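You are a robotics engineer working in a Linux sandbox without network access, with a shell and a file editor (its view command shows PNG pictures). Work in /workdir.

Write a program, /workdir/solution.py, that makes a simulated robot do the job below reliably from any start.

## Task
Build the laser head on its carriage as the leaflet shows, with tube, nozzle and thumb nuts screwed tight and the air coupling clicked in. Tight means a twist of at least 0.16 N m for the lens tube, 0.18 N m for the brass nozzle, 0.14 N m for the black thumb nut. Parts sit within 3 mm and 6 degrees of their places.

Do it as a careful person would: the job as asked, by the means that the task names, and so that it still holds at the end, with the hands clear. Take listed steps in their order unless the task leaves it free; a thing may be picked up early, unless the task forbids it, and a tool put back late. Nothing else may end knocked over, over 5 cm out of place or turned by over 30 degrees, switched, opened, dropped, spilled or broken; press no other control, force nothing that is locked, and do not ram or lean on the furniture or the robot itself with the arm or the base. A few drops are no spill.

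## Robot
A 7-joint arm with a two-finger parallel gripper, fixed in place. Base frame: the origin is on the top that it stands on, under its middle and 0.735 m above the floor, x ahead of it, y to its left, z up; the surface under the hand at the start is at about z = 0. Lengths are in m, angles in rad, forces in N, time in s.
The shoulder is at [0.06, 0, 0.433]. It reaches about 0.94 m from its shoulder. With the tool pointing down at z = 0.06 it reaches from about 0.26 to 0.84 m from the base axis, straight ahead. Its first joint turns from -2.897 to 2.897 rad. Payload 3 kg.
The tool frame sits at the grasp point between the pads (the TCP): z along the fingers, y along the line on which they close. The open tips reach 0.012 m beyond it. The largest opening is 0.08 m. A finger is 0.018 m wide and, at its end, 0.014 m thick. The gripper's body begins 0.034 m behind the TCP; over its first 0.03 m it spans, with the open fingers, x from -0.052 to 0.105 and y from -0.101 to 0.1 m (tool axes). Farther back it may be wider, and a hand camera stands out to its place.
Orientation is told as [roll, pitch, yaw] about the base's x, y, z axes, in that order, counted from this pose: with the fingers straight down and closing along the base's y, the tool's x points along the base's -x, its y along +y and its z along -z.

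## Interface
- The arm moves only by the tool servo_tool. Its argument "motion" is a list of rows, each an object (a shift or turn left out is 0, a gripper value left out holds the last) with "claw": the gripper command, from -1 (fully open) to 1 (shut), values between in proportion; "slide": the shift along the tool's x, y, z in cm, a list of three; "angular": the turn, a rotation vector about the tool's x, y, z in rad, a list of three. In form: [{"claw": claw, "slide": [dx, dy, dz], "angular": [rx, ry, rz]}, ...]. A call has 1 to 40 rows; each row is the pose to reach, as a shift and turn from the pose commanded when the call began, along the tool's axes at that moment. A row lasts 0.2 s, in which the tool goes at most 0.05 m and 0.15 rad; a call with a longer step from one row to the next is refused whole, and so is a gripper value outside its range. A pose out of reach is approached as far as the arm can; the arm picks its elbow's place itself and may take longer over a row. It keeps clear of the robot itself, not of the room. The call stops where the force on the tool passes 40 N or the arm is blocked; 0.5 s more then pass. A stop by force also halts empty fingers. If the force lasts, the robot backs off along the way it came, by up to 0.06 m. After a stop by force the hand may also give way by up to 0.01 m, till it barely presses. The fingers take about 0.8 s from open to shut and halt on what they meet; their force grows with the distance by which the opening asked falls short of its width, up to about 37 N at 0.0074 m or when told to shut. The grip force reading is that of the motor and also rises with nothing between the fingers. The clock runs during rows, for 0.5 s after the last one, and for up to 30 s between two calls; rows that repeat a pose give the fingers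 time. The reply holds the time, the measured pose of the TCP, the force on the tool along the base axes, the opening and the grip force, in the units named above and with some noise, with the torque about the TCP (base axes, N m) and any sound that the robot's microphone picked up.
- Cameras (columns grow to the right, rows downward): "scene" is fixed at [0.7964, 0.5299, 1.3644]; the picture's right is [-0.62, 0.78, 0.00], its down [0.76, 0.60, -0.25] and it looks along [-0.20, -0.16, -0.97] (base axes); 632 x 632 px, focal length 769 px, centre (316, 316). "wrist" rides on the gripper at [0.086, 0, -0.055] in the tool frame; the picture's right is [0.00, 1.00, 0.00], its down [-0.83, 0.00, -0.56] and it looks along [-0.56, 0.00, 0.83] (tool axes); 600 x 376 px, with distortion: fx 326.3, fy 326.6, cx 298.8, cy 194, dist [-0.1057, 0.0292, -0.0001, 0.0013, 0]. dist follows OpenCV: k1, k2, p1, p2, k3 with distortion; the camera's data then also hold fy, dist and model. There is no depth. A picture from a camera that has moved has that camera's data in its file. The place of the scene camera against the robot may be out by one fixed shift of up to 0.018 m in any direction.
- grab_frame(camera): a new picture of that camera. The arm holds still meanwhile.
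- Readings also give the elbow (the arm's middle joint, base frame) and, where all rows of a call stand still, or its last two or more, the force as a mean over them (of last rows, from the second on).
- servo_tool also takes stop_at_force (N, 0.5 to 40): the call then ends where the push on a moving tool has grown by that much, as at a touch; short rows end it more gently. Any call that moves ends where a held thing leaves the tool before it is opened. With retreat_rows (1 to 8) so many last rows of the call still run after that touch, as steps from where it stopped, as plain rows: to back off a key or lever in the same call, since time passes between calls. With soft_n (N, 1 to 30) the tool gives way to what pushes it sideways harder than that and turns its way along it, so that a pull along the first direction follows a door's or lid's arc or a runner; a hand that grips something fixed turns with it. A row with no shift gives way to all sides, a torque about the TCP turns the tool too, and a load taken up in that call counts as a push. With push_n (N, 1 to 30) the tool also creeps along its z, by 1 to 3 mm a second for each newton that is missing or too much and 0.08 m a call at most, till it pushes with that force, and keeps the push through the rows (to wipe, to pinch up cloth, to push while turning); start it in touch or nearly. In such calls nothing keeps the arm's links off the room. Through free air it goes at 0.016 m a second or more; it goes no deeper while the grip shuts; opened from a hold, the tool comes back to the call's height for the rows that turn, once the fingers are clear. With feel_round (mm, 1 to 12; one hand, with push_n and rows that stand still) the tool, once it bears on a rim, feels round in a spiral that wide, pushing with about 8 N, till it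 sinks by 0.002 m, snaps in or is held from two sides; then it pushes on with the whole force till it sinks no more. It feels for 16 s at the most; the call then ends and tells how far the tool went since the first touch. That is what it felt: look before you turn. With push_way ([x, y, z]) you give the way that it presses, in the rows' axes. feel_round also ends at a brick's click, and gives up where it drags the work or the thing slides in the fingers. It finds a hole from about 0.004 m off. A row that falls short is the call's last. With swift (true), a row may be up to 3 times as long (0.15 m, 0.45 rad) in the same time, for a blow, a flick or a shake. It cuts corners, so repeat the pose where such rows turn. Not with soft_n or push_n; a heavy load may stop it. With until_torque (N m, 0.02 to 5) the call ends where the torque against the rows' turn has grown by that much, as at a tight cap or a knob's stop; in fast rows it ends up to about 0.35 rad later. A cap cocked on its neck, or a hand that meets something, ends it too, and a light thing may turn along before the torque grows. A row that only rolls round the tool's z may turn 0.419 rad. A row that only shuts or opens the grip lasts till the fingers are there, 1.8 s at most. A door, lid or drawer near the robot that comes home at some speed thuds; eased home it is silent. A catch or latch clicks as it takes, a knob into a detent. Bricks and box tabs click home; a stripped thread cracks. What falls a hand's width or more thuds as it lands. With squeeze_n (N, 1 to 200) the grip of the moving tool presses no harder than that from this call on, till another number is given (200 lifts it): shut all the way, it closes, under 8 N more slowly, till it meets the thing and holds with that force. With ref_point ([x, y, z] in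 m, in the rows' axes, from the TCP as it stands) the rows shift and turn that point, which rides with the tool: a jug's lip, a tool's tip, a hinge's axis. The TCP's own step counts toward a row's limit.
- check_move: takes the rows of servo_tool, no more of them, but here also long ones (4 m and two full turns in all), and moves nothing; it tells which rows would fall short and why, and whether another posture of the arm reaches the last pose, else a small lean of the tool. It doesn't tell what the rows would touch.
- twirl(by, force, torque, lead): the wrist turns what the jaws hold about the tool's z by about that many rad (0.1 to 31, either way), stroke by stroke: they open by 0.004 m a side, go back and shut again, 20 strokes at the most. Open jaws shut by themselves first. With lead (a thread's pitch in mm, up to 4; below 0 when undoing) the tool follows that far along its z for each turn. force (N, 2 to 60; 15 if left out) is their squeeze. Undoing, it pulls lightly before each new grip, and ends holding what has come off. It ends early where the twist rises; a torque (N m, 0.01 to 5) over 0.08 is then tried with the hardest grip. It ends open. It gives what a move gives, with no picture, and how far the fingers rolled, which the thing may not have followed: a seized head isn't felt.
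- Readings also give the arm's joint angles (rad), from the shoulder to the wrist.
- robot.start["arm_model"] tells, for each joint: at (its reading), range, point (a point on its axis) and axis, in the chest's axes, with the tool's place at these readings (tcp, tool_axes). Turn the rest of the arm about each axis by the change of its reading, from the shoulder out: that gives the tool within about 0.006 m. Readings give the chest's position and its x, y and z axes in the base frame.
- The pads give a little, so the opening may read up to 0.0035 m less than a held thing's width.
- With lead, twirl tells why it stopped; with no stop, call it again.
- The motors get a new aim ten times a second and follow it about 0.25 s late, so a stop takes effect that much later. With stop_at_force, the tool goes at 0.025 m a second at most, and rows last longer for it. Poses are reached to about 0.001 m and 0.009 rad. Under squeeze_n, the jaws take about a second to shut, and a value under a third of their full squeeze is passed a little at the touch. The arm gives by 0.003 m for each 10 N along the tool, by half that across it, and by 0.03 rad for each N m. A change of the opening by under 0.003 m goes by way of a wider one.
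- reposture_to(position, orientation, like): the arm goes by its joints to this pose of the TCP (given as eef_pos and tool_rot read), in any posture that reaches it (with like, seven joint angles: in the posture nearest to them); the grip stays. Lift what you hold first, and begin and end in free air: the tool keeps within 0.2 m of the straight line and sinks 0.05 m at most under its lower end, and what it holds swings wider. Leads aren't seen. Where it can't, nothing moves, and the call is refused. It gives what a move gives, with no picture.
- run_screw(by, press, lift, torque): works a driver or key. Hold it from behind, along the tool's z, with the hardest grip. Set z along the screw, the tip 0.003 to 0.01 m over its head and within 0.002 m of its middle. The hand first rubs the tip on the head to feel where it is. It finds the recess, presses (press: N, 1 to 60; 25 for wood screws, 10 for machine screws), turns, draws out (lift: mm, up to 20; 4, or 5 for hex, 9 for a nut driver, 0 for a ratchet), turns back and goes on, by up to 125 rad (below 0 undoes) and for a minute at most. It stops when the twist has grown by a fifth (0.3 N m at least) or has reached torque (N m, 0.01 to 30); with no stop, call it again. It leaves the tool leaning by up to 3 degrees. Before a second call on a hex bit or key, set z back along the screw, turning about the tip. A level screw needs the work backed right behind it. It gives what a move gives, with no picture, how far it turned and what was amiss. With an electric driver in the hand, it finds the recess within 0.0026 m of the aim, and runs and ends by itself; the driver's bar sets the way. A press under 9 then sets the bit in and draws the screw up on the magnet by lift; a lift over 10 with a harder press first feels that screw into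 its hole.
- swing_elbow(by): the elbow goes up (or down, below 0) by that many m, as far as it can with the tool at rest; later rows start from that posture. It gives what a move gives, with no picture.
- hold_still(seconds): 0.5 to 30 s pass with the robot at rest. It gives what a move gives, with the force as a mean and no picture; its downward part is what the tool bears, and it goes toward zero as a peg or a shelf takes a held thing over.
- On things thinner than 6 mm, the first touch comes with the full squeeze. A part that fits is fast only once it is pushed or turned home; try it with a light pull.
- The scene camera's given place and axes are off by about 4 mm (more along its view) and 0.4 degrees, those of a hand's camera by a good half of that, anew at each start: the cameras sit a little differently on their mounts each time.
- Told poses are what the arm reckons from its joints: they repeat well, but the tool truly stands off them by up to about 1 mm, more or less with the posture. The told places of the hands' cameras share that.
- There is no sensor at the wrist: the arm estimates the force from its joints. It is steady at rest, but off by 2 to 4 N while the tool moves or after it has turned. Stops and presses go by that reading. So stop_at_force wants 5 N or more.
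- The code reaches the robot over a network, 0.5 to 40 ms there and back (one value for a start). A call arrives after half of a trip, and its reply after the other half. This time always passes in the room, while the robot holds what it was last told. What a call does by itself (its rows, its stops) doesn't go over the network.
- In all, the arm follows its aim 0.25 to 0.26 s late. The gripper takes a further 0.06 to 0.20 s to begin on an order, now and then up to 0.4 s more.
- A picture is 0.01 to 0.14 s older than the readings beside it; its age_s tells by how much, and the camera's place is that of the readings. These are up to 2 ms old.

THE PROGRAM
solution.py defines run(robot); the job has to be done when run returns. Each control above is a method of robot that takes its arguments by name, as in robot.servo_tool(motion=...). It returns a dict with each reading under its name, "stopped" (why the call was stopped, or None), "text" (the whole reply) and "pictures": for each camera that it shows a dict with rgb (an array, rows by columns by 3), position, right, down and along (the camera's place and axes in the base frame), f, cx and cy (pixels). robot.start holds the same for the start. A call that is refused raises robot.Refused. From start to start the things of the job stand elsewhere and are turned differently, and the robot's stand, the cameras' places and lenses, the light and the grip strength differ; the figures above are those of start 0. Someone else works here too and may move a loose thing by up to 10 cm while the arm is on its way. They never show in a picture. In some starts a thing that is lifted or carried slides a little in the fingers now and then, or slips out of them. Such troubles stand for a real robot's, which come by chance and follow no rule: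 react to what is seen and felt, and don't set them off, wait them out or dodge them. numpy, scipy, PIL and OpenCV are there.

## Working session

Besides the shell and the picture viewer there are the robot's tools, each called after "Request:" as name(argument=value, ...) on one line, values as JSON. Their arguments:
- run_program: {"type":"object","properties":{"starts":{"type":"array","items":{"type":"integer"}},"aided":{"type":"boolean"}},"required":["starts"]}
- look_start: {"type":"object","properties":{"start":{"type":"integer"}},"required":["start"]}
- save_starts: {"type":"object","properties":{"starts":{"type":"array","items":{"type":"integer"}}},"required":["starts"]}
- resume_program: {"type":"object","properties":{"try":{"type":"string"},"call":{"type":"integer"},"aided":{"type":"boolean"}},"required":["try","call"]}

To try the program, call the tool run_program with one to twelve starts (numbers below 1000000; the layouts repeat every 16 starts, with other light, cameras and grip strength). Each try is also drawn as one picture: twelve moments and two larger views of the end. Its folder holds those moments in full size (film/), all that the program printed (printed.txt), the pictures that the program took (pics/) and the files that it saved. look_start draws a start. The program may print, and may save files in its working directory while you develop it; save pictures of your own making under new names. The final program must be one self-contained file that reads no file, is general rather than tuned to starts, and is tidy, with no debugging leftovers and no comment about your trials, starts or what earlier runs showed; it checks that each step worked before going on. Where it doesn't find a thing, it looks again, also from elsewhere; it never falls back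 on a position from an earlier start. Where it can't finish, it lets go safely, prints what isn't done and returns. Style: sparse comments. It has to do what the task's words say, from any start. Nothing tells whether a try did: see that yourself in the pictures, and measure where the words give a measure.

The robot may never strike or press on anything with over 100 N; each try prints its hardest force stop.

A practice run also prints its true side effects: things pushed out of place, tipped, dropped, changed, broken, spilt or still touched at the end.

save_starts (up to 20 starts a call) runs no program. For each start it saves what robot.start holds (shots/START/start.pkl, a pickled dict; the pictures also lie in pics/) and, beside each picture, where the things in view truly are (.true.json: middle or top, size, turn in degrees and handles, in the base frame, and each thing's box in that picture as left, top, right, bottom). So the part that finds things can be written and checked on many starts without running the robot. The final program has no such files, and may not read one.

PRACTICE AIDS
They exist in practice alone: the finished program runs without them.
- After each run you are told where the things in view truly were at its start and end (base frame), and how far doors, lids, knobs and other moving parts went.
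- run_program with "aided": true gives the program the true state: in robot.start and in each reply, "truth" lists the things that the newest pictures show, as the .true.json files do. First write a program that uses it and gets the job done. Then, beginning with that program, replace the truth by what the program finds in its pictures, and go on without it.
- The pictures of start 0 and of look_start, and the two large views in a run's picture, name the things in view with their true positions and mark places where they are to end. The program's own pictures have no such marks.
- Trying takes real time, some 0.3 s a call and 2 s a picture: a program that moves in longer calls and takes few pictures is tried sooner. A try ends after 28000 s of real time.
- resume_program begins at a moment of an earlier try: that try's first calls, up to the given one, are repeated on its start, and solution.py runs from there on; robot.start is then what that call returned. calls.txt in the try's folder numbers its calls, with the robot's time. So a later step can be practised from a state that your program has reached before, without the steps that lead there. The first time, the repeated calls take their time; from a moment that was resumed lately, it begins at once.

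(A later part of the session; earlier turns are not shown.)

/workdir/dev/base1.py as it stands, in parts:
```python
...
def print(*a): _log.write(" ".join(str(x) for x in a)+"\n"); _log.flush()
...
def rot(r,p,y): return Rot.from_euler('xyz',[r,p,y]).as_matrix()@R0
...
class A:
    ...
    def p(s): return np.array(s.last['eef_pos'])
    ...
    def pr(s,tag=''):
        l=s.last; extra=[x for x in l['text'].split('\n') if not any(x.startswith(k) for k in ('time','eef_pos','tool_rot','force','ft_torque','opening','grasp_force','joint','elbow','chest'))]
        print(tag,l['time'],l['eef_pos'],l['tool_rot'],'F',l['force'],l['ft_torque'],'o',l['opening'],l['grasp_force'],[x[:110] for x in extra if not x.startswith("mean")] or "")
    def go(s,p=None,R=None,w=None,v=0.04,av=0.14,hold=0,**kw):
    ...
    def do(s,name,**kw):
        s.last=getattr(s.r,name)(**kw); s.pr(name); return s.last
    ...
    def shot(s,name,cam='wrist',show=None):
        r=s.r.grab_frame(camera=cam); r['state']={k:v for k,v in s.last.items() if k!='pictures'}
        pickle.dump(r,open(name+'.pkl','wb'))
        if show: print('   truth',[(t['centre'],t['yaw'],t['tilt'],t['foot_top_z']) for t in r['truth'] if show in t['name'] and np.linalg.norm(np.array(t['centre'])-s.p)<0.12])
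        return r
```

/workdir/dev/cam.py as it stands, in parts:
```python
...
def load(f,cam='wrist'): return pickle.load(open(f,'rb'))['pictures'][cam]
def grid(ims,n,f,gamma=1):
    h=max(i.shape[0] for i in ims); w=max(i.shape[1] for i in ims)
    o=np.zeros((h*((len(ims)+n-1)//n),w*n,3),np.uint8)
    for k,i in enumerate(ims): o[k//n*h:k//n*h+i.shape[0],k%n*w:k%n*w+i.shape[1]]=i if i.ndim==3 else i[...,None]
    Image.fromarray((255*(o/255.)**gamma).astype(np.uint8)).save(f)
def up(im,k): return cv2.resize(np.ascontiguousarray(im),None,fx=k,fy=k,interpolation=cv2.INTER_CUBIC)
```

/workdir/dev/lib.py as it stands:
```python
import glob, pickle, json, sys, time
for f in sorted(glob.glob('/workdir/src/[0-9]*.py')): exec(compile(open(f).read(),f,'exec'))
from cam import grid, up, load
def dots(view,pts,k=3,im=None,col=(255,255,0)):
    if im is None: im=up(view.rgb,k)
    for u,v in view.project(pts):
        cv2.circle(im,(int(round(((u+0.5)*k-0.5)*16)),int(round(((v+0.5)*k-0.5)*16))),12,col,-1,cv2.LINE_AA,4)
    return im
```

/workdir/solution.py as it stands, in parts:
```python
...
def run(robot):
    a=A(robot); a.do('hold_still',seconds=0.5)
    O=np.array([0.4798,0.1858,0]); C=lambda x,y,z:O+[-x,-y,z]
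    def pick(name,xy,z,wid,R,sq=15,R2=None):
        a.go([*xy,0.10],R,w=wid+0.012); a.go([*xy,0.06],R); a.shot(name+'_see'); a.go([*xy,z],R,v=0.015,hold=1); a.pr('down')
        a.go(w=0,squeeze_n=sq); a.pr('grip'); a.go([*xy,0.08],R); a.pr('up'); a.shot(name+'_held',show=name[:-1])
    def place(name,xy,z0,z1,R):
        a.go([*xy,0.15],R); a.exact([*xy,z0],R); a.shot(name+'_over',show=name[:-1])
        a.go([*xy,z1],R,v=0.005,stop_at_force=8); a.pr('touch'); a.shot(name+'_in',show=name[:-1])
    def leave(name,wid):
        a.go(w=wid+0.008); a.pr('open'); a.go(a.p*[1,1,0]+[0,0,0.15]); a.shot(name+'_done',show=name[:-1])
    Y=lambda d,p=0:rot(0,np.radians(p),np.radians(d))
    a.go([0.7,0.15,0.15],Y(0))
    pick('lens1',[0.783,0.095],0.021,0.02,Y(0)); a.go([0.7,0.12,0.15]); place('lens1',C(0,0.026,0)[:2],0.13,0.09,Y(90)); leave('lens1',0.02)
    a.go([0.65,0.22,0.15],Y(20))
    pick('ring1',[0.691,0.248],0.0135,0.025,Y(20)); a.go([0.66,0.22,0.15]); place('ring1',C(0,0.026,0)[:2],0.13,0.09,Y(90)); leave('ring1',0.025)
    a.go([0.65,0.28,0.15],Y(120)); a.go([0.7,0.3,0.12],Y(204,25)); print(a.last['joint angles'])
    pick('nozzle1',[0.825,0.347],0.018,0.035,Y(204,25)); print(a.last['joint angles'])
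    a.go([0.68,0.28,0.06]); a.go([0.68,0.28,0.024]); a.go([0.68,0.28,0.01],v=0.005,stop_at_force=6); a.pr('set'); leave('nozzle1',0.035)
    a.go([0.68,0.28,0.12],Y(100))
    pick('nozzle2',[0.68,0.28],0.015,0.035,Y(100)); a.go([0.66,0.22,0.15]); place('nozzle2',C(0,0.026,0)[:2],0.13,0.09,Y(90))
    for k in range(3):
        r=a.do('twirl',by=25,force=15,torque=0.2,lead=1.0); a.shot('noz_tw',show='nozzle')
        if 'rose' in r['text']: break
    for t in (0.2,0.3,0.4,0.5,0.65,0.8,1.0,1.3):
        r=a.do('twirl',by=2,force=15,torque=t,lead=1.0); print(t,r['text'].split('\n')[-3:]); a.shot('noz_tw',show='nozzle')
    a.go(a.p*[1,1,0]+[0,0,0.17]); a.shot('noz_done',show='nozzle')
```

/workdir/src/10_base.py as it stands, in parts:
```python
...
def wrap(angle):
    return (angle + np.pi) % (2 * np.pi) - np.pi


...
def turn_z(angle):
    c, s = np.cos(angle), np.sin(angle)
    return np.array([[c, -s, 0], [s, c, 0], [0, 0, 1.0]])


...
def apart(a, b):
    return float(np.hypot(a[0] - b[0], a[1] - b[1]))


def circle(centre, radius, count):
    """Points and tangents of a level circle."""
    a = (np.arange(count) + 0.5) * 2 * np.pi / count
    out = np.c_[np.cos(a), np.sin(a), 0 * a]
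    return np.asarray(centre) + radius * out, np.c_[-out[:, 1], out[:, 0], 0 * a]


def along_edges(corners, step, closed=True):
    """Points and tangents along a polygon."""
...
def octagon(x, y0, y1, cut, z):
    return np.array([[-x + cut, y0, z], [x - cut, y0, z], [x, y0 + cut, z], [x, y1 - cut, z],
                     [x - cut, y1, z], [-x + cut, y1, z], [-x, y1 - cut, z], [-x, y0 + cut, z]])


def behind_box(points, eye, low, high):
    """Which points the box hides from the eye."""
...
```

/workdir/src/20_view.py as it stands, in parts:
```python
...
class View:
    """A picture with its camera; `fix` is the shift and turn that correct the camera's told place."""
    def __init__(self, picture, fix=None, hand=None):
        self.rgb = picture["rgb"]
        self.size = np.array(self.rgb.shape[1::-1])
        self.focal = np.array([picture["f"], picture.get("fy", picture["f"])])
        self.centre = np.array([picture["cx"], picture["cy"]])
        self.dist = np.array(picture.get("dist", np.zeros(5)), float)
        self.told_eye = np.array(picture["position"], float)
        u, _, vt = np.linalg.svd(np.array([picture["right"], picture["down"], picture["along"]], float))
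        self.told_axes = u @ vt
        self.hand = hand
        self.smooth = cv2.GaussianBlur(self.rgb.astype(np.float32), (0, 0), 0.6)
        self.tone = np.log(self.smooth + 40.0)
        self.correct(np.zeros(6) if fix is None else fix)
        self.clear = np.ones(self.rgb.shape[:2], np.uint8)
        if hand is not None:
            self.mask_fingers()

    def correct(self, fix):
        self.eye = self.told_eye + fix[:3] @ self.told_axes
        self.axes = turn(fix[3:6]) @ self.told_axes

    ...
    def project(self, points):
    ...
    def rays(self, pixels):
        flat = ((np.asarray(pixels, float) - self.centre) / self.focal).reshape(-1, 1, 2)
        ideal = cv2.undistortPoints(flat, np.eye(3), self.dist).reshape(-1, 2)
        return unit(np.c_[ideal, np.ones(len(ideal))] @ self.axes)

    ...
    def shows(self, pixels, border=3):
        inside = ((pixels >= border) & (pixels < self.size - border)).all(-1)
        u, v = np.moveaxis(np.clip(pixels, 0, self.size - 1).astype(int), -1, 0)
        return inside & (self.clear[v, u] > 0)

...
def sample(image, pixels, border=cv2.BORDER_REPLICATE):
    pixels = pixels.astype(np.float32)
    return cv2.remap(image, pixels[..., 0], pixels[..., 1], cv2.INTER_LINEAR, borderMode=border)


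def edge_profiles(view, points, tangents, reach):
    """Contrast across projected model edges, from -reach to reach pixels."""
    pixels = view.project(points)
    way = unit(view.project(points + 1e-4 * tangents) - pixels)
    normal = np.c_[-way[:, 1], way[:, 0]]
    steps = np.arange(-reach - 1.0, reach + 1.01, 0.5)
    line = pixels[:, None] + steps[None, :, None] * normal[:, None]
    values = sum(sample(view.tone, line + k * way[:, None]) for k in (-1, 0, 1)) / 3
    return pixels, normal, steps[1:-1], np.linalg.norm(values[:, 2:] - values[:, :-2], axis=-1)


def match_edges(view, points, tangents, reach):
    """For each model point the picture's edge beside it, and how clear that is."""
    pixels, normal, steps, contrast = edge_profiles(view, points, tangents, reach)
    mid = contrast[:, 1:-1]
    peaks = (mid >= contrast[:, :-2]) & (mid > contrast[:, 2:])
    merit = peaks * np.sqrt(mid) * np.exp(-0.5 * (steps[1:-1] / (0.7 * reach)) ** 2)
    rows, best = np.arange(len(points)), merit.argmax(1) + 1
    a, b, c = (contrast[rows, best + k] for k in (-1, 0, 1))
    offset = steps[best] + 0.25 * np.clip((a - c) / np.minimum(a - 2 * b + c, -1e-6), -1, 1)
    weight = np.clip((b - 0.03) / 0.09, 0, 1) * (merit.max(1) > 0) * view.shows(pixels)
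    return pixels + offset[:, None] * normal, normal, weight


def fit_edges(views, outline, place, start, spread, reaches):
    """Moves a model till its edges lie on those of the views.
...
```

```bash
cd /workdir; python3 - <<'E'
import re
s=open('src/20_view.py').read()
s=s.replace('''        self.smooth = cv2.GaussianBlur(self.rgb.astype(np.float32), (0, 0), 0.6)
        self.tone = np.log(self.smooth + 40.0)
''','''        self.light = cv2.GaussianBlur((self.rgb.astype(np.float32) / 255) ** 2.2, (0, 0), 0.6)
''')
s=s.replace('''    values = sum(sample(view.tone, line + k * way[:, None]) for k in (-1, 0, 1)) / 3
    return pixels, normal, steps[1:-1], np.linalg.norm(values[:, 2:] - values[:, :-2], axis=-1)
''','''    values = sum(sample(view.light, line + k * way[:, None]) for k in (-1, 0, 1)) / 3
    rise = np.linalg.norm(values[:, 2:] - values[:, :-2], axis=-1)
    return pixels, normal, steps[1:-1], rise, rise / (np.linalg.norm(values[:, 1:-1], axis=-1) + 0.04)
''')
s=s.replace('''    pixels, normal, steps, contrast = edge_profiles(view, points, tangents, reach)
    mid = contrast[:, 1:-1]
    peaks = (mid >= contrast[:, :-2]) & (mid > contrast[:, 2:])
    merit = peaks * np.sqrt(mid) * np''','''    pixels, normal, steps, rise, contrast = edge_profiles(view, points, tangents, reach)
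    peaks = (rise[:, 1:-1] >= rise[:, :-2]) & (rise[:, 1:-1] > rise[:, 2:])
    merit = peaks * np.sqrt(contrast[:, 1:-1]) * np''')
s=s.replace("(contrast[rows, best + k] for k","(rise[rows, best + k] for k").replace("np.minimum(a - 2 * b + c, -1e-6)","np.minimum(a - 2 * b + c, -1e-9)")
s=s.replace("np.clip((b - 0.03) / 0.09, 0, 1)","np.clip((contrast[rows, best] - 0.025) / 0.09, 0, 1)")
s+='''
def level_map(view, image, low, shape, step, z):
    """The image as seen from above on the level z (rows run along y), and where it is known."""
    x, y = np.meshgrid(low[0] + step * np.arange(shape[0]), low[1] + step * np.arange(shape[1]))
    points = np.stack([x, y, np.full_like(x, z)], -1)
    pixels = view.project(points)
    return sample(image, pixels), view.shows(pixels, 1) & ((points - view.eye) @ view.axes[2] > 0.03)


def tints(light):
    """Log ratios red/green and blue/green, and log brightness."""
    logs = np.log(light + 0.003)
    return np.stack([logs[..., 0] - logs[..., 1], logs[..., 2] - logs[..., 1], logs[..., 1]], -1)

'''
open('src/20_view.py','w').write(s)
E
cat > src/30_carriage.py <<'E'

# ---------------------------------------------------------------- the carriage
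# Its frame: origin on the bench under its middle, x to the right and y to the back as the leaflet draws it.

BASE = octagon(0.085, -0.0795, 0.0795, 0.0095, 0.008)
PLATE = octagon(0.064, -0.056, 0.058, 0.009, 0.0335)
BLOCK = octagon(0.058, 0.0, 0.052, 0.003, 0.060)
STUDS = [(-0.038, -0.034), (0.038, -0.034)]
SLOT, BOSS, POINTER_HOLE, AIR_HOLE = (-0.044, 0.026), (0.0, 0.026), (0.044, 0.039), (0.044, 0.013)
STUD_TOP = 0.066


def carriage_outline(eye, bare=True):
    """The carriage's edges that show from the eye."""
    pieces = []
    for corners, only_far in ((BASE, True), (PLATE, True), (BLOCK, False)):
        points, tangents = along_edges(corners, 0.004)
        far = ((eye - points) * np.cross(tangents, UP)).sum(1) < 0
        pieces.append((points[far | (not only_far)], tangents[far | (not only_far)]))
    pieces += [circle((a * 0.074, b * 0.066, 0.0083), 0.005, 16) for a in (-1, 1) for b in (-1, 1)]
    if bare:
        pieces.append(circle((*BOSS, 0.068), 0.007, 24))
    points, tangents = (np.vstack(z) for z in zip(*pieces))
    hidden = behind_box(points, eye, (-0.059, -0.001, 0.034), (0.059, 0.053, 0.0595)) & (points[:, 2] < 0.05)
    hidden |= behind_box(points, eye, (-0.066, -0.058, 0.02), (0.066, 0.06, 0.034)) & (points[:, 2] < 0.02)
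    return points[~hidden], tangents[~hidden]


def fit_carriage(views, pose, spread, reaches, fix=None, fix_spread=None, bare=True):
    """Refines the carriage's pose (x, y, z, yaw) and, with fix_spread, the camera's correction as well."""
    def place(x, view):
        if fix_spread is not None:
            view.correct(x[4:])
        return x[:3], turn_z(x[3])

    def outline(x, view):
        return carriage_outline((view.eye - x[:3]) @ turn_z(x[3]), bare)

    if fix_spread is not None:
        pose, spread = np.r_[pose, fix], np.r_[spread, fix_spread]
    return fit_edges(views, outline, place, pose, spread, reaches)


def bench_tint(view):
    """The tint of the green bench: the commonest green one."""
    tint = tints(view.light)[view.clear > 0]
    green = tint[(tint[:, 0] < -0.25) & (tint[:, 1] < 0.1) & (tint[:, 2] > -4)]
    return np.median(green, 0) if len(green) > 500 else np.array([-0.7, -0.45, -1.5])


def guess_carriage(view):
    """The carriage's pose from one wide view and the share of its edges found there."""
    step, low, shape, half = 0.004, (-0.3, -0.9), (330, 450), 32
    tint = tints(cv2.GaussianBlur(view.light, (0, 0), 0.8)) - bench_tint(view)
    teal = np.clip((tint[..., 1] - 0.12) / 0.3, 0, 1) * np.clip((tint[..., 1] - tint[..., 0] - 0.15) / 0.4, 0, 1)
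    green = np.clip(1.5 - np.hypot(tint[..., 0] / 0.45, tint[..., 1] / 0.22), 0, 1)
    maps = []
    for image in (teal, green):
        level, known = level_map(view, image.astype(np.float32), low, shape, step, 0.008)
        maps.append(level * known)
    blob = cv2.blur(maps[0], (45, 45)) * np.minimum(cv2.blur(maps[1], (75, 75)), 0.3)
    guesses = []
    for row, column in peaks_of(blob, 3, 30):
        centre = np.array([low[0] + column * step, low[1] + row * step, 0.0])
        windows = [cv2.getRectSubPix(m, (2 * half + 41, 2 * half + 41), (float(column), float(row))) for m in maps]
        for yaw in np.radians(np.arange(0, 360, 5)):
            def drawn(*outlines):
                points = np.vstack(outlines) @ turn_z(yaw).T
                eye = view.eye - centre
                points = eye + (points - eye) * ((0.008 - eye[2]) / (points[:, 2] - eye[2]))[:, None]
                mask = np.zeros((2 * half + 1, 2 * half + 1), np.float32)
                hull = cv2.convexHull(np.round((points[:, :2] / step + half) * 16).astype(np.int32))
                return cv2.fillConvexPoly(mask, hull, 1.0, shift=4)

            base, around = drawn(BASE), drawn(BASE * (1.18, 1.18, 1))
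            body = np.maximum(drawn(PLATE, PLATE * (1, 1, 0.7)), drawn(BLOCK, BLOCK * (1, 1, 0.55)))
            rim, outside = base * (1 - body), around * (1 - base) * (1 - body)
            weights = (rim / rim.sum() - 0.5 * body / body.sum() - 0.5 * outside / outside.sum(),
                       0.5 * outside / outside.sum() - 0.5 * body / body.sum() - 0.2 * rim / rim.sum())
            score = sum(cv2.matchTemplate(w, t, cv2.TM_CCORR) for w, t in zip(windows, weights))
            _, best, _, (du, dv) = cv2.minMaxLoc(score)
            guesses.append((best, centre[0] + (du - 20) * step, centre[1] + (dv - 20) * step, 0.0, yaw))
    tried, results = [], []
    for _, *pose in sorted(guesses, reverse=True):
        if len(tried) < 8 and all(apart(pose, t) > 0.04 or abs(wrap(pose[3] - t[3])) > 0.3 for t in tried):
            tried.append(pose)
            pose, (share,) = fit_carriage([view], pose, (0.01, 0.01, 0.004, 0.1), (5, 4, 3, 2, 2))
            results.append((share, pose))
    share, pose = max(results, key=lambda r: r[0], default=(0.0, None))
    return pose, share


def peaks_of(image, count, radius):
    image, found = image.copy(), []
    for _ in range(count):
        row, column = np.unravel_index(image.argmax(), image.shape)
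        if image[row, column] <= 0:
            break
        found.append((row, column))
        image[max(row - radius, 0):row + radius, max(column - radius, 0):column + radius] = 0
    return found

E
cat > dev/t_car.py <<'E'
import sys; sys.path.insert(0,'/workdir/dev')
from lib import *
import os
out={}
for s in sorted(int(x) for x in os.listdir('shots')):
    t=time.time(); v=View(load(f'shots/{s}/start.pkl','scene')); pose,share=guess_carriage(v)
    T=json.load(open(f'shots/{s}/pics/000_scene.true.json'))['things']; R=turn_z(pose[3]); e=''
    for th in T:
        if th['name'] in('leaflet','drilled block'): e+=f" {th['name'][:7]} {((np.array(th['centre'])-pose[:3])@R)[:2].round(3)} {np.degrees(wrap(np.radians(th['yaw'])-pose[3])):.0f}"
    print(s,pose[:3].round(3),f'{np.degrees(pose[3]):.1f} share {share:.2f} bench',bench_tint(v).round(2),e,f'{time.time()-t:.1f}s'); out[s]=pose
pickle.dump(out,open('dev/car.pkl','wb'))
E
python3 dev/t_car.py
python3 - <<'E'
import json
for a,b in ((0,16),(10,26),(10,42),(15,31)):
    A,B=[json.load(open(f'/workdir/shots/{s}/pics/000_scene.true.json'))['things'] for s in (a,b)]
    print([(t['centre'],t['yaw'],t['tilt']) for t in A[:3]],[(t['centre'],t['yaw'],t['tilt']) for t in B[:3]],[t['name'] for t in B if t['tilt']])
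E
```

```text
0 [ 0.484  0.138 -0.003] 179.8 share 0.91 bench [-0.4  -0.44 -0.94]  drilled [0.224 0.099] 0 0.7s
1 [0.478 0.213 0.001] 0.1 share 0.84 bench [-0.66 -0.22 -1.14]  leaflet [-0.076  0.272] 1 0.7s
2 [ 0.273  0.48  -0.012] 225.1 share 0.91 bench [-0.42 -0.4  -1.26]  leaflet [-0.086  0.282] -2 drilled [0.223 0.106] -0 0.7s
3 [ 0.471 -0.288 -0.008] 134.8 share 0.90 bench [-0.48 -0.49 -1.09]  leaflet [-0.003  0.271] -1 drilled [0.226 0.09 ] 0 0.7s
4 [ 0.482  0.177 -0.008] 180.0 share 0.82 bench [-0.49 -0.48 -1.69]  leaflet [0.041 0.262] 1 0.7s
5 [ 0.366  0.312 -0.007] -0.1 share 0.90 bench [-0.53 -0.65 -2.5 ]  0.7s
6 [ 0.526  0.086 -0.005] 224.9 share 0.82 bench [-0.53 -0.32 -0.69]  leaflet [-0.002  0.293] 3 drilled [0.222 0.098] 0 0.7s
7 [ 0.314  0.435 -0.006] 270.0 share 0.93 bench [-0.55 -0.42 -1.7 ]  0.7s
8 [ 0.591  0.156 -0.006] 225.4 share 0.90 bench [-0.48 -0.65 -2.2 ]  0.5s
9 [ 0.373  0.295 -0.007] 224.8 share 0.93 bench [-0.59 -0.32 -1.03]  leaflet [0.018 0.273] 0 drilled [0.211 0.105] 0 0.6s
10 [ 0.309  0.531 -0.004] 269.8 share 0.89 bench [-0.65 -0.32 -0.87]  leaflet [0.109 0.261] -4 drilled [0.22  0.102] 0 0.7s
11 [ 0.446  0.239 -0.005] 224.0 share 0.89 bench [-0.46 -0.24 -0.88]  leaflet [0.065 0.302] 3 0.6s
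12 [ 0.472  0.193 -0.007] 179.9 share 0.88 bench [-0.48 -0.55 -1.37]  leaflet [-0.005  0.284] -6 0.5s
13 [ 0.391 -0.277 -0.003] 134.9 share 0.87 bench [-0.46 -0.34 -0.9 ]  0.6s
14 [ 0.533  0.138 -0.007] 180.6 share 0.95 bench [-0.53 -0.41 -1.33]  0.6s
15 [ 0.538  0.239 -0.002] 180.5 share 0.71 bench [-0.8  -0.2  -0.98]  drilled [0.229 0.097] -1 leaflet [0.087 0.294] -2 0.7s
16 [ 0.49   0.147 -0.002] 179.4 share 0.82 bench [-0.51 -0.5  -0.91]  0.7s
17 [ 0.476  0.209 -0.005] 0.3 share 0.86 bench [-0.6  -0.24 -1.38]  leaflet [-0.073  0.277] 1 0.6s
18 [ 0.277  0.482 -0.005] 225.4 share 0.89 bench [-0.33 -0.41 -0.83]  leaflet [-0.081  0.281] -2 drilled [0.227 0.103] -0 0.6s
19 [ 0.463 -0.288 -0.013] 134.9 share 0.84 bench [-0.72 -0.32 -1.36]  leaflet [-0.008  0.265] -1 drilled [0.22  0.084] 0 0.5s
20 [ 0.485  0.181 -0.005] 180.5 share 0.85 bench [-0.53 -0.52 -1.28]  0.5s
21 [ 0.371  0.299 -0.008] 0.2 share 0.83 bench [-0.7  -0.4  -1.41]  leaflet [-0.009  0.303] -1 drilled [0.22  0.111] -0 0.5s
22 [ 0.519  0.088 -0.003] 225.2 share 0.89 bench [-0.64 -0.39 -1.63]  0.5s
23 [ 0.317  0.437 -0.007] 269.9 share 0.92 bench [-0.44 -0.51 -1.29]  0.5s
24 [ 0.595  0.156 -0.001] 225.1 share 0.92 bench [-0.43 -0.54 -1.17]  0.7s
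25 [ 0.381  0.286 -0.003] 224.9 share 0.90 bench [-0.61 -0.32 -1.66]  0.6s
26 [ 0.311  0.519 -0.005] 269.6 share 0.91 bench [-0.6  -0.38 -1.23]  leaflet [0.096 0.26 ] -4 drilled [0.208 0.1  ] 0 0.5s
27 [ 0.459  0.235 -0.004] 224.8 share 0.82 bench [-0.61 -0.37 -1.71]  leaflet [0.076 0.289] 2 0.5s
28 [ 0.479  0.186 -0.008] 179.7 share 0.75 bench [-0.71 -0.27 -1.53]  leaflet [0.001 0.277] -6 0.6s
29 [ 0.401 -0.276 -0.003] 135.1 share 0.85 bench [-0.52 -0.37 -1.27]  drilled [0.219 0.098] -0 0.7s
30 [ 0.526  0.127 -0.004] 180.2 share 0.79 bench [-0.47 -0.57 -1.57]  leaflet [0.081 0.227] -2 drilled [0.216 0.087] -0 0.7s
31 [ 0.528  0.237 -0.004] 180.3 share 0.91 bench [-0.49 -0.44 -1.04]  drilled [0.218 0.096] -0 leaflet [0.075 0.293] -1 0.5s
42 [ 0.316  0.538 -0.002] 269.8 share 0.82 bench [-0.56 -0.53 -1.85]  0.6s
43 [ 0.46   0.224 -0.005] 225.2 share 0.90 bench [-0.49 -0.39 -1.12]  0.5s
46 [ 0.526  0.137 -0.005] 180.2 share 0.85 bench [-0.36 -0.54 -1.14]  leaflet [0.081 0.237] -2 0.5s
47 [ 0.533  0.24  -0.008] 179.9 share 0.85 bench [-0.55 -0.39 -1.31]  drilled [0.223 0.1  ] 0 leaflet [0.079 0.296] -1 0.5s
[([0.863, 0.255, 0.018], 167.0, 0), ([0.336, 0.062, 0.017], -136.0, 0), ([0.581, 0.026, 0.008], -67.0, 0)] [([0.863, 0.255, 0.018], 167.0, 0), ([0.336, 0.062, 0.017], -136.0, 0), ([0.581, 0.026, 0.008], -67.0, 0)] []
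[([0.481, 0.682, 0.018], 21.0, 0), ([0.292, 0.372, 0.017], 68.0, 0), ([0.271, 0.74, 0.008], -120.0, 0)] [([0.481, 0.682, 0.018], 21.0, 0), ([0.292, 0.372, 0.017], 68.0, 0), ([0.271, 0.74, 0.008], -120.0, 0)] ['air coupling']
[([0.481, 0.682, 0.018], 21.0, 0), ([0.292, 0.372, 0.017], 68.0, 0), ([0.271, 0.74, 0.008], -120.0, 0)] [([0.481, 0.682, 0.018], 21.0, 0), ([0.292, 0.372, 0.017], 68.0, 0), ([0.271, 0.74, 0.008], -120.0, 0)] ['air coupling']
[([0.738, 0.323, 0.018], 88.0, 0), ([0.513, 0.093, 0.017], -69.0, 0), ([0.581, 0.116, 0.008], -64.0, 0)] [([0.738, 0.323, 0.018], 88.0, 0), ([0.513, 0.093, 0.017], -69.0, 0), ([0.581, 0.116, 0.008], -64.0, 0)] []
```

```bash
cd /workdir; cat > dev/t1.py <<'E'
import sys; sys.path.insert(0,'/workdir/dev')
from lib import *
def tri(L):
    A=np.zeros((3,3));b=np.zeros(3);Q=[]
    for v,uv in L:
        r=v.rays([uv])[0]; M=np.eye(3)-np.outer(r,r); A+=M; b+=M@v.eye; Q.append((M,v.eye))
    X=np.linalg.solve(A,b); print(X.round(3),[round(float(np.linalg.norm(M@(X-c))*1000),1) for M,c in Q])
S=lambda s:View(load(f'shots/{s}/start.pkl','scene'))
tri([(S(4),(525,295)),(S(6),(497,297)),(S(11),(441,328)),(S(1),(128,363)),(S(9),(481,381)),(S(10),(480,317)),(S(14),(448,558))])
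tri([(S(4),(513,101)),(S(6),(445,148)),(S(11),(426,233)),(S(1),(225,614))])
v=S(11); print('thick',v.project([[0.13,0.19,z] for z in (0.1,0.08,0.07,0.06)]))
# leaflet corners, start 4
w=View(load('runs/003_start4/all.pkl'))
tri([(S(4),(210,203)),(w,(1278/2.5,56/2.5))]); tri([(S(4),(458,204)),(w,(208/2.5,80/2.5))]); tri([(S(4),(192,19)),(w,(1345/2.5,864/2.5))])
ims=[]
for s,box in ((11,(380,150,632,400)),(6,(380,80,632,330)),(12,(382,50,632,300)),(13,(250,0,500,250)),(10,(382,300,632,550)),(11,(30,150,280,400))):
    ims.append(up(S(s).rgb[box[1]:box[3],box[0]:box[2]],1.6))
grid(ims,3,'v/a.png',.6)
E
python3 dev/t1.py
```

```text
[0.148 0.213 0.081] [14.2, 5.3, 8.5, 5.9, 16.0, 3.8, 8.9]
[ 0.146 -0.137  0.083] [10.3, 2.4, 11.8, 10.8]
thick [[447.22451432 307.62010514]
 [446.25506515 318.71007417]
 [445.77569142 324.19384778]
 [445.29983262 329.63741257]]
[0.651 0.012 0.002] [3.5, 3.5]
[0.232 0.015 0.021] [2.8, 2.8]
[ 0.648 -0.133  0.268] [0.4, 0.4]
```

View /workdir/v/a.png

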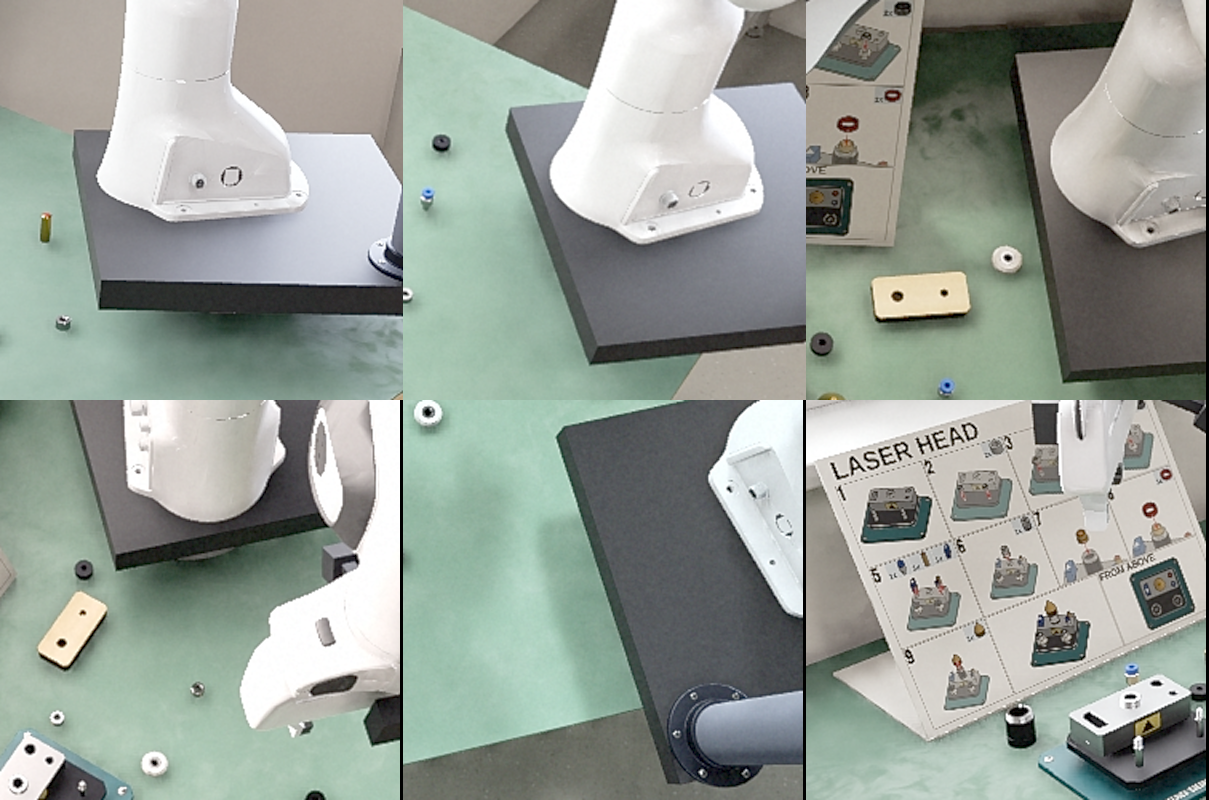

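```bash
cd /workdir; cat dev/base1.py > solution.py; cat >> solution.py <<'E'
def run(robot):
    a=A(robot); s=robot.start['pictures']['scene']
    tgt=np.array([0.36,0.30,0.20]); d=tgt+[0,0,0.06]-s['position']; d/=np.linalg.norm(d)
    z=np.array([0,0,-1.]); z=z-d*(z@d); z/=np.linalg.norm(z)
    for k,(x,y) in enumerate(((np.cross(-d,z),-d),(-d,np.cross(z,-d)))):
        R=np.c_[x,y,z]; r=a.go(tgt,R,w=0.03 if k==0 else 0.08,hold=2); a.pr(); a.shot(f'h{k}','scene')
    R=rot(0,0,1.0); p=np.array([0.5,0.2,0.14])
    a.go(p,R); a.do('swing_elbow',by=0.3); print(a.last['joint angles'])
    e=lambda p:(((a.p-p)*1000).round(1),(Rot.from_matrix(a.R@R.T).as_rotvec()*1000).round(0))
    for k in range(8): a.go(p,R); print('corr',*e(p))
    for k in range(3): a.do('hold_still',seconds=1); print('still',*e(p))
    for k in range(3): a.last=robot.servo_tool(motion=[dict(slide=[0,0,0])]); print('zero',*e(p))
    for k in range(8):
        a.last=robot.servo_tool(motion=[dict(slide=[0,0,0.2])]); p[2]-=0.002; print('down',*e(p))
    for k in range(6):
        a.last=robot.servo_tool(motion=[dict(slide=[0.03,0,0])]); p+=R[:,0]*0.0003; print('side',*e(p))
    for k in range(8):
        p[2]-=0.002; a.go(p,R); print('downcorr',*e(p))
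    a.go([0.4,0.0,0.15],rot(0,0,0))
    for t,yaw,pit in (([0.165,0.05,0.016],np.pi,-0.45),([0.165,0.05,0.016],0,0.6),([0.18,-0.04,0.03],np.pi,-0.45),([0.18,-0.04,0.03],0,0),([0.89,0.06,0.02],0,0),([0.89,0.06,0.02],np.pi-0.01,0.7)):
        dd=a.R.T@(np.array(t)-a.p); aa=Rot.from_matrix(a.R.T@rot(0,pit,yaw-0.01)).as_rotvec()
        r=robot.check_move(motion=[dict(slide=list(dd*100),angular=list(aa))]); print(t,yaw,pit,{k:v for k,v in r.items() if k not in('truth','pictures')})
    r=robot.reposture_to(position=[0.45,0.2,0.15],orientation=[0,0,1.0],like=[0.45,0.3,0,2.5,0,0.3,-0.5]); print(r['text'])
E
```

```text
(no output)
```

Request:
run_program(starts=[14])

```text
start 14: the program ran to its end; ended at 42 s after 50 calls; force stops 0; side effects: none; picture: runs/009_start14/film.png
truly, at the start (base frame, m): blue mirror slide middle [0.395, 0.12, 0.018], turned -179.0 degrees; red dot pointer middle [0.359, 0.115, 0.017], turned 98.0 degrees; mounted lens middle [0.679, 0.23, 0.008], turned 7.0 degrees; red seal ring middle [0.652, 0.313, 0.004], turned 45.0 degrees; steel spacer middle [0.289, 0.292, 0.005], turned -50.0 degrees; white guide wheel middle [0.444, 0.295, 0.006], turned -61.0 degrees; steel spacer middle [0.415, 0.065, 0.005], turned 4.0 degrees; white guide wheel middle [0.655, 0.177, 0.006], turned 92.0 degrees; air coupling middle [0.407, 0.372, 0.015], turned -108.0 degrees; lens tube middle [0.894, 0.063, 0.018], turned 151.0 degrees; brass nozzle middle [0.696, 0.034, 0.021], turned 89.0 degrees; black thumb nut middle [0.237, 0.175, 0.007], turned 41.0 degrees; black thumb nut middle [0.418, 0.189, 0.007], turned 155.0 degrees
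truly, at the end (base frame, m): blue mirror slide middle [0.395, 0.12, 0.018], turned -179.0 degrees; red dot pointer middle [0.359, 0.115, 0.017], turned 98.0 degrees; mounted lens middle [0.679, 0.23, 0.008], turned 7.0 degrees; red seal ring middle [0.652, 0.313, 0.004], turned 45.0 degrees; steel spacer middle [0.289, 0.292, 0.005], turned -50.0 degrees; white guide wheel middle [0.444, 0.295, 0.006], turned -61.0 degrees; steel spacer middle [0.415, 0.065, 0.005], turned 4.0 degrees; white guide wheel middle [0.655, 0.177, 0.006], turned 92.0 degrees; air coupling middle [0.407, 0.372, 0.015], turned -108.0 degrees; brass nozzle middle [0.696, 0.034, 0.021], turned 89.0 degrees; black thumb nut middle [0.237, 0.175, 0.007], turned 41.0 degrees; black thumb nut middle [0.418, 0.189, 0.007], turned 155.0 degrees; drilled block middle [0.31, 0.04, 0.008], turned 180.0 degrees; leaflet middle [0.446, -0.1, 0.133], turned 178.0 degrees
```

```bash
cd /workdir; cat runs/0*_start14/log.txt | cut -c1-520; cat > dev/t1.py <<'E'
import sys; sys.path.insert(0,'/workdir/dev')
from lib import *
ims=[]
d=glob.glob('runs/0*_start14')[0]
for k in (0,1):
    r=pickle.load(open(f'{d}/h{k}.pkl','rb')); v=View(r['pictures']['scene']); s=r['state']
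    R=Rotation.from_euler('xyz',s['tool_rot']).as_matrix()@np.diag([-1.,1,-1]); p=np.array(s['eef_pos'])
    u,w=np.meshgrid(np.arange(-0.15,0.15,0.0005),np.arange(-0.28,0.04,0.0005))
    im=sample(v.rgb,v.project(p+u[...,None]*R[:,k]+w[...,None]*R[:,2]))
    im[::40,::4]=255,0,0; im[::4,20::40]=255,0,0; im[560]=0,0,255; im[:,300]=0,0,255
    ims.append(im)
grid(ims,2,'v/a.png',1)
E
python3 dev/t1.py
```

```text
 3.1 [0.36, 0.3001, 0.1998] [0.676, 0.002, 1.293] F [1.5, 2.2, 1.5] [0.17, 0.25, 0.04] o 0.0301 0.1 
 6.5 [0.3607, 0.2998, 0.1999] [0.004, 0.674, -0.279] F [-1.2, 0.8, 1.5] [-0.14, -0.21, 0.11] o 0.08 0.1 
swing_elbow 10.0 [0.4991, 0.2007, 0.1406] [-0.007, 0.003, 1.0] F [-0.2, 1.3, -0.3] [-0.06, 0.12, -0.12] o 0.08 0.1 ['out of reach, approached as far as the arm can: row 1']
[0.569, 0.414, -0.115, 2.428, 0.131, 0.304, -0.663]
corr [0.1 0.3 0.7] [6. 2. 0.]
corr [ 0.  -1.  -0.5] [4. 3. 0.]
corr [ 0.2  0.  -0.4] [-7. -4.  0.]
corr [0.2 0.4 0.5] [4. 3. 0.]
corr [ 0.3  0.1 -0.6] [-7. -4.  0.]
corr [0.3 0.2 0.5] [4. 3. 0.]
corr [-0.2 -0.6  0.5] [4. 3. 0.]
corr [-0.3 -0.5 -0.7] [-7. -4.  0.]
hold_still 17.2 [0.4997, 0.1996, 0.1393] [-0.007, 0.004, 1.0] F [0.4, 1.0, 0.5] [0.19, 0.16, -0.17] o 0.08 0.0 
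still [-0.3 -0.4 -0.7] [-7. -4.  0.]
hold_still 18.7 [0.4997, 0.1996, 0.1393] [-0.007, 0.004, 1.0] F [0.4, 0.9, 0.7] [0.18, 0.21, -0.15] o 0.08 0.2 
still [-0.3 -0.4 -0.7] [-7. -4.  0.]
hold_still 20.2 [0.4997, 0.1996, 0.1393] [-0.007, 0.004, 1.0] F [0.2, 1.0, 0.5] [0.22, 0.2, -0.18] o 0.08 0.0 
still [-0.3 -0.4 -0.7] [-7. -4.  0.]
zero [-0.3 -0.4 -0.7] [-7. -4.  0.]
zero [-0.3 -0.4 -0.7] [-7. -4.  0.]
zero [-0.3 -0.4 -0.7] [-7. -4.  0.]
down [ 0.   0.7 -0.8] [-7. -4.  0.]
down [ 0.1  0.4 -0.8] [-7. -4.  0.]
down [ 0.1 -0.2 -0.2] [-7. -4.  0.]
down [ 0.  -0.4 -0.4] [-7. -4.  0.]
down [ 0.1 -0.5 -0.3] [-7. -4.  0.]
down [-0.1 -0.3 -0.4] [-7. -4.  0.]
down [ 0.  -0.4 -0.4] [-7. -4.  0.]
down [ 0.2 -0.4 -0.5] [-7. -4.  0.]
side [ 0.5 -0.1 -0.3] [-7. -4.  0.]
side [ 0.6  0.1 -0.4] [-7. -4.  0.]
side [ 0.2  0.4 -0.5] [-7. -4.  0.]
side [-0.1  0.6 -0.7] [-7. -4.  0.]
side [-0.1 -0.2 -0.6] [-7. -4.  0.]
side [-0.   0.  -0.6] [-7. -4.  0.]
downcorr [-0.   0.1  0.1] [4. 3. 0.]
downcorr [-0.1  0.3 -0.3] [ 3. -5. -0.]
downcorr [-0.2  0.1  0.5] [-7. -4.  0.]
downcorr [ 0.2 -0.2 -0.5] [4. 2. 0.]
downcorr [ 0.3 -0.2  0.3] [4. 2. 0.]
downcorr [-0.2  0.1 -0.1] [-3.  4. -0.]
downcorr [-0.4  0.  -0.4] [-6. -4.  0.]
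downcorr [ 0.6 -0.3  0.4] [4. 3. 0.]
[0.165, 0.05, 0.016] 3.141592653589793 -0.45 {'stopped': None, 'text': "would fall short: row 1 (row 1: the arm would meet the robot's body; short by 0.014 m and 0.157 rad; no clear posture reaches the last pose from here; it does with the tool turned by [-0.157, 0.192, 0.087] rad about the base axes)", 'would fall short': "row 1 (row 1: the arm would meet the robot's body; short by 0.014 m and 0.157 rad; no clear posture reaches the last pose from here; it does with the tool turned by [-0.157, 0.192, 0.087] rad ab
[0.165, 0.05, 0.016] 0 0.6 {'stopped': None, 'text': "would fall short: row 1 (row 1: the arm would meet the robot's body; short by 0.076 m and 0.175 rad; no clear posture reaches the last pose from here; it does with the tool turned by [-0.297, 0.367, 0.209] rad about the base axes)", 'would fall short': "row 1 (row 1: the arm would meet the robot's body; short by 0.076 m and 0.175 rad; no clear posture reaches the last pose from here; it does with the tool turned by [-0.297, 0.367, 0.209] rad about the base axes)
[0.18, -0.04, 0.03] 3.141592653589793 -0.45 {'stopped': None, 'text': 'every row is in reach', 'every row is in reach': ''}
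[0.18, -0.04, 0.03] 0 0 {'stopped': None, 'text': 'would fall short: row 1 (row 1: joint 4, 6 at its end (1 is at the shoulder); short by 0.107 m and 0.0 rad; no clear posture reaches the last pose from here)', 'would fall short': 'row 1 (row 1: joint 4, 6 at its end (1 is at the shoulder); short by 0.107 m and 0.0 rad; no clear posture reaches the last pose from here)'}
[0.89, 0.06, 0.02] 0 0 {'stopped': None, 'text': 'would fall short: row 1 (row 1: the arm is stretched; short by 0.053 m and 0.0 rad; no clear posture reaches the last pose from here)', 'would fall short': 'row 1 (row 1: the arm is stretched; short by 0.053 m and 0.0 rad; no clear posture reaches the last pose from here)'}
[0.89, 0.06, 0.02] 3.1315926535897933 0.7 {'stopped': None, 'text': 'every row is in reach', 'every row is in reach': ''}
time: 42.3
eef_pos: [0.4501, 0.1993, 0.1504]
tool_rot: [0.0, 0.0, 0.997]
force: [-0.2, 0.4, 0.6]
ft_torque: [0.12, 0.12, -0.29]
opening: 0.08
grasp_force: 0.1
joint angles: [0.536, 0.309, -0.052, 2.581, 0.061, 0.251, -0.569]
elbow: [0.212, 0.086, 0.7089]
chest position: [0.0001, 0.0001, 0.4331]
chest axes: [[1.0, 0.0, 0.0], [0.0, 1.0, 0.0], [0.0, 0.0, 1.0]]
```

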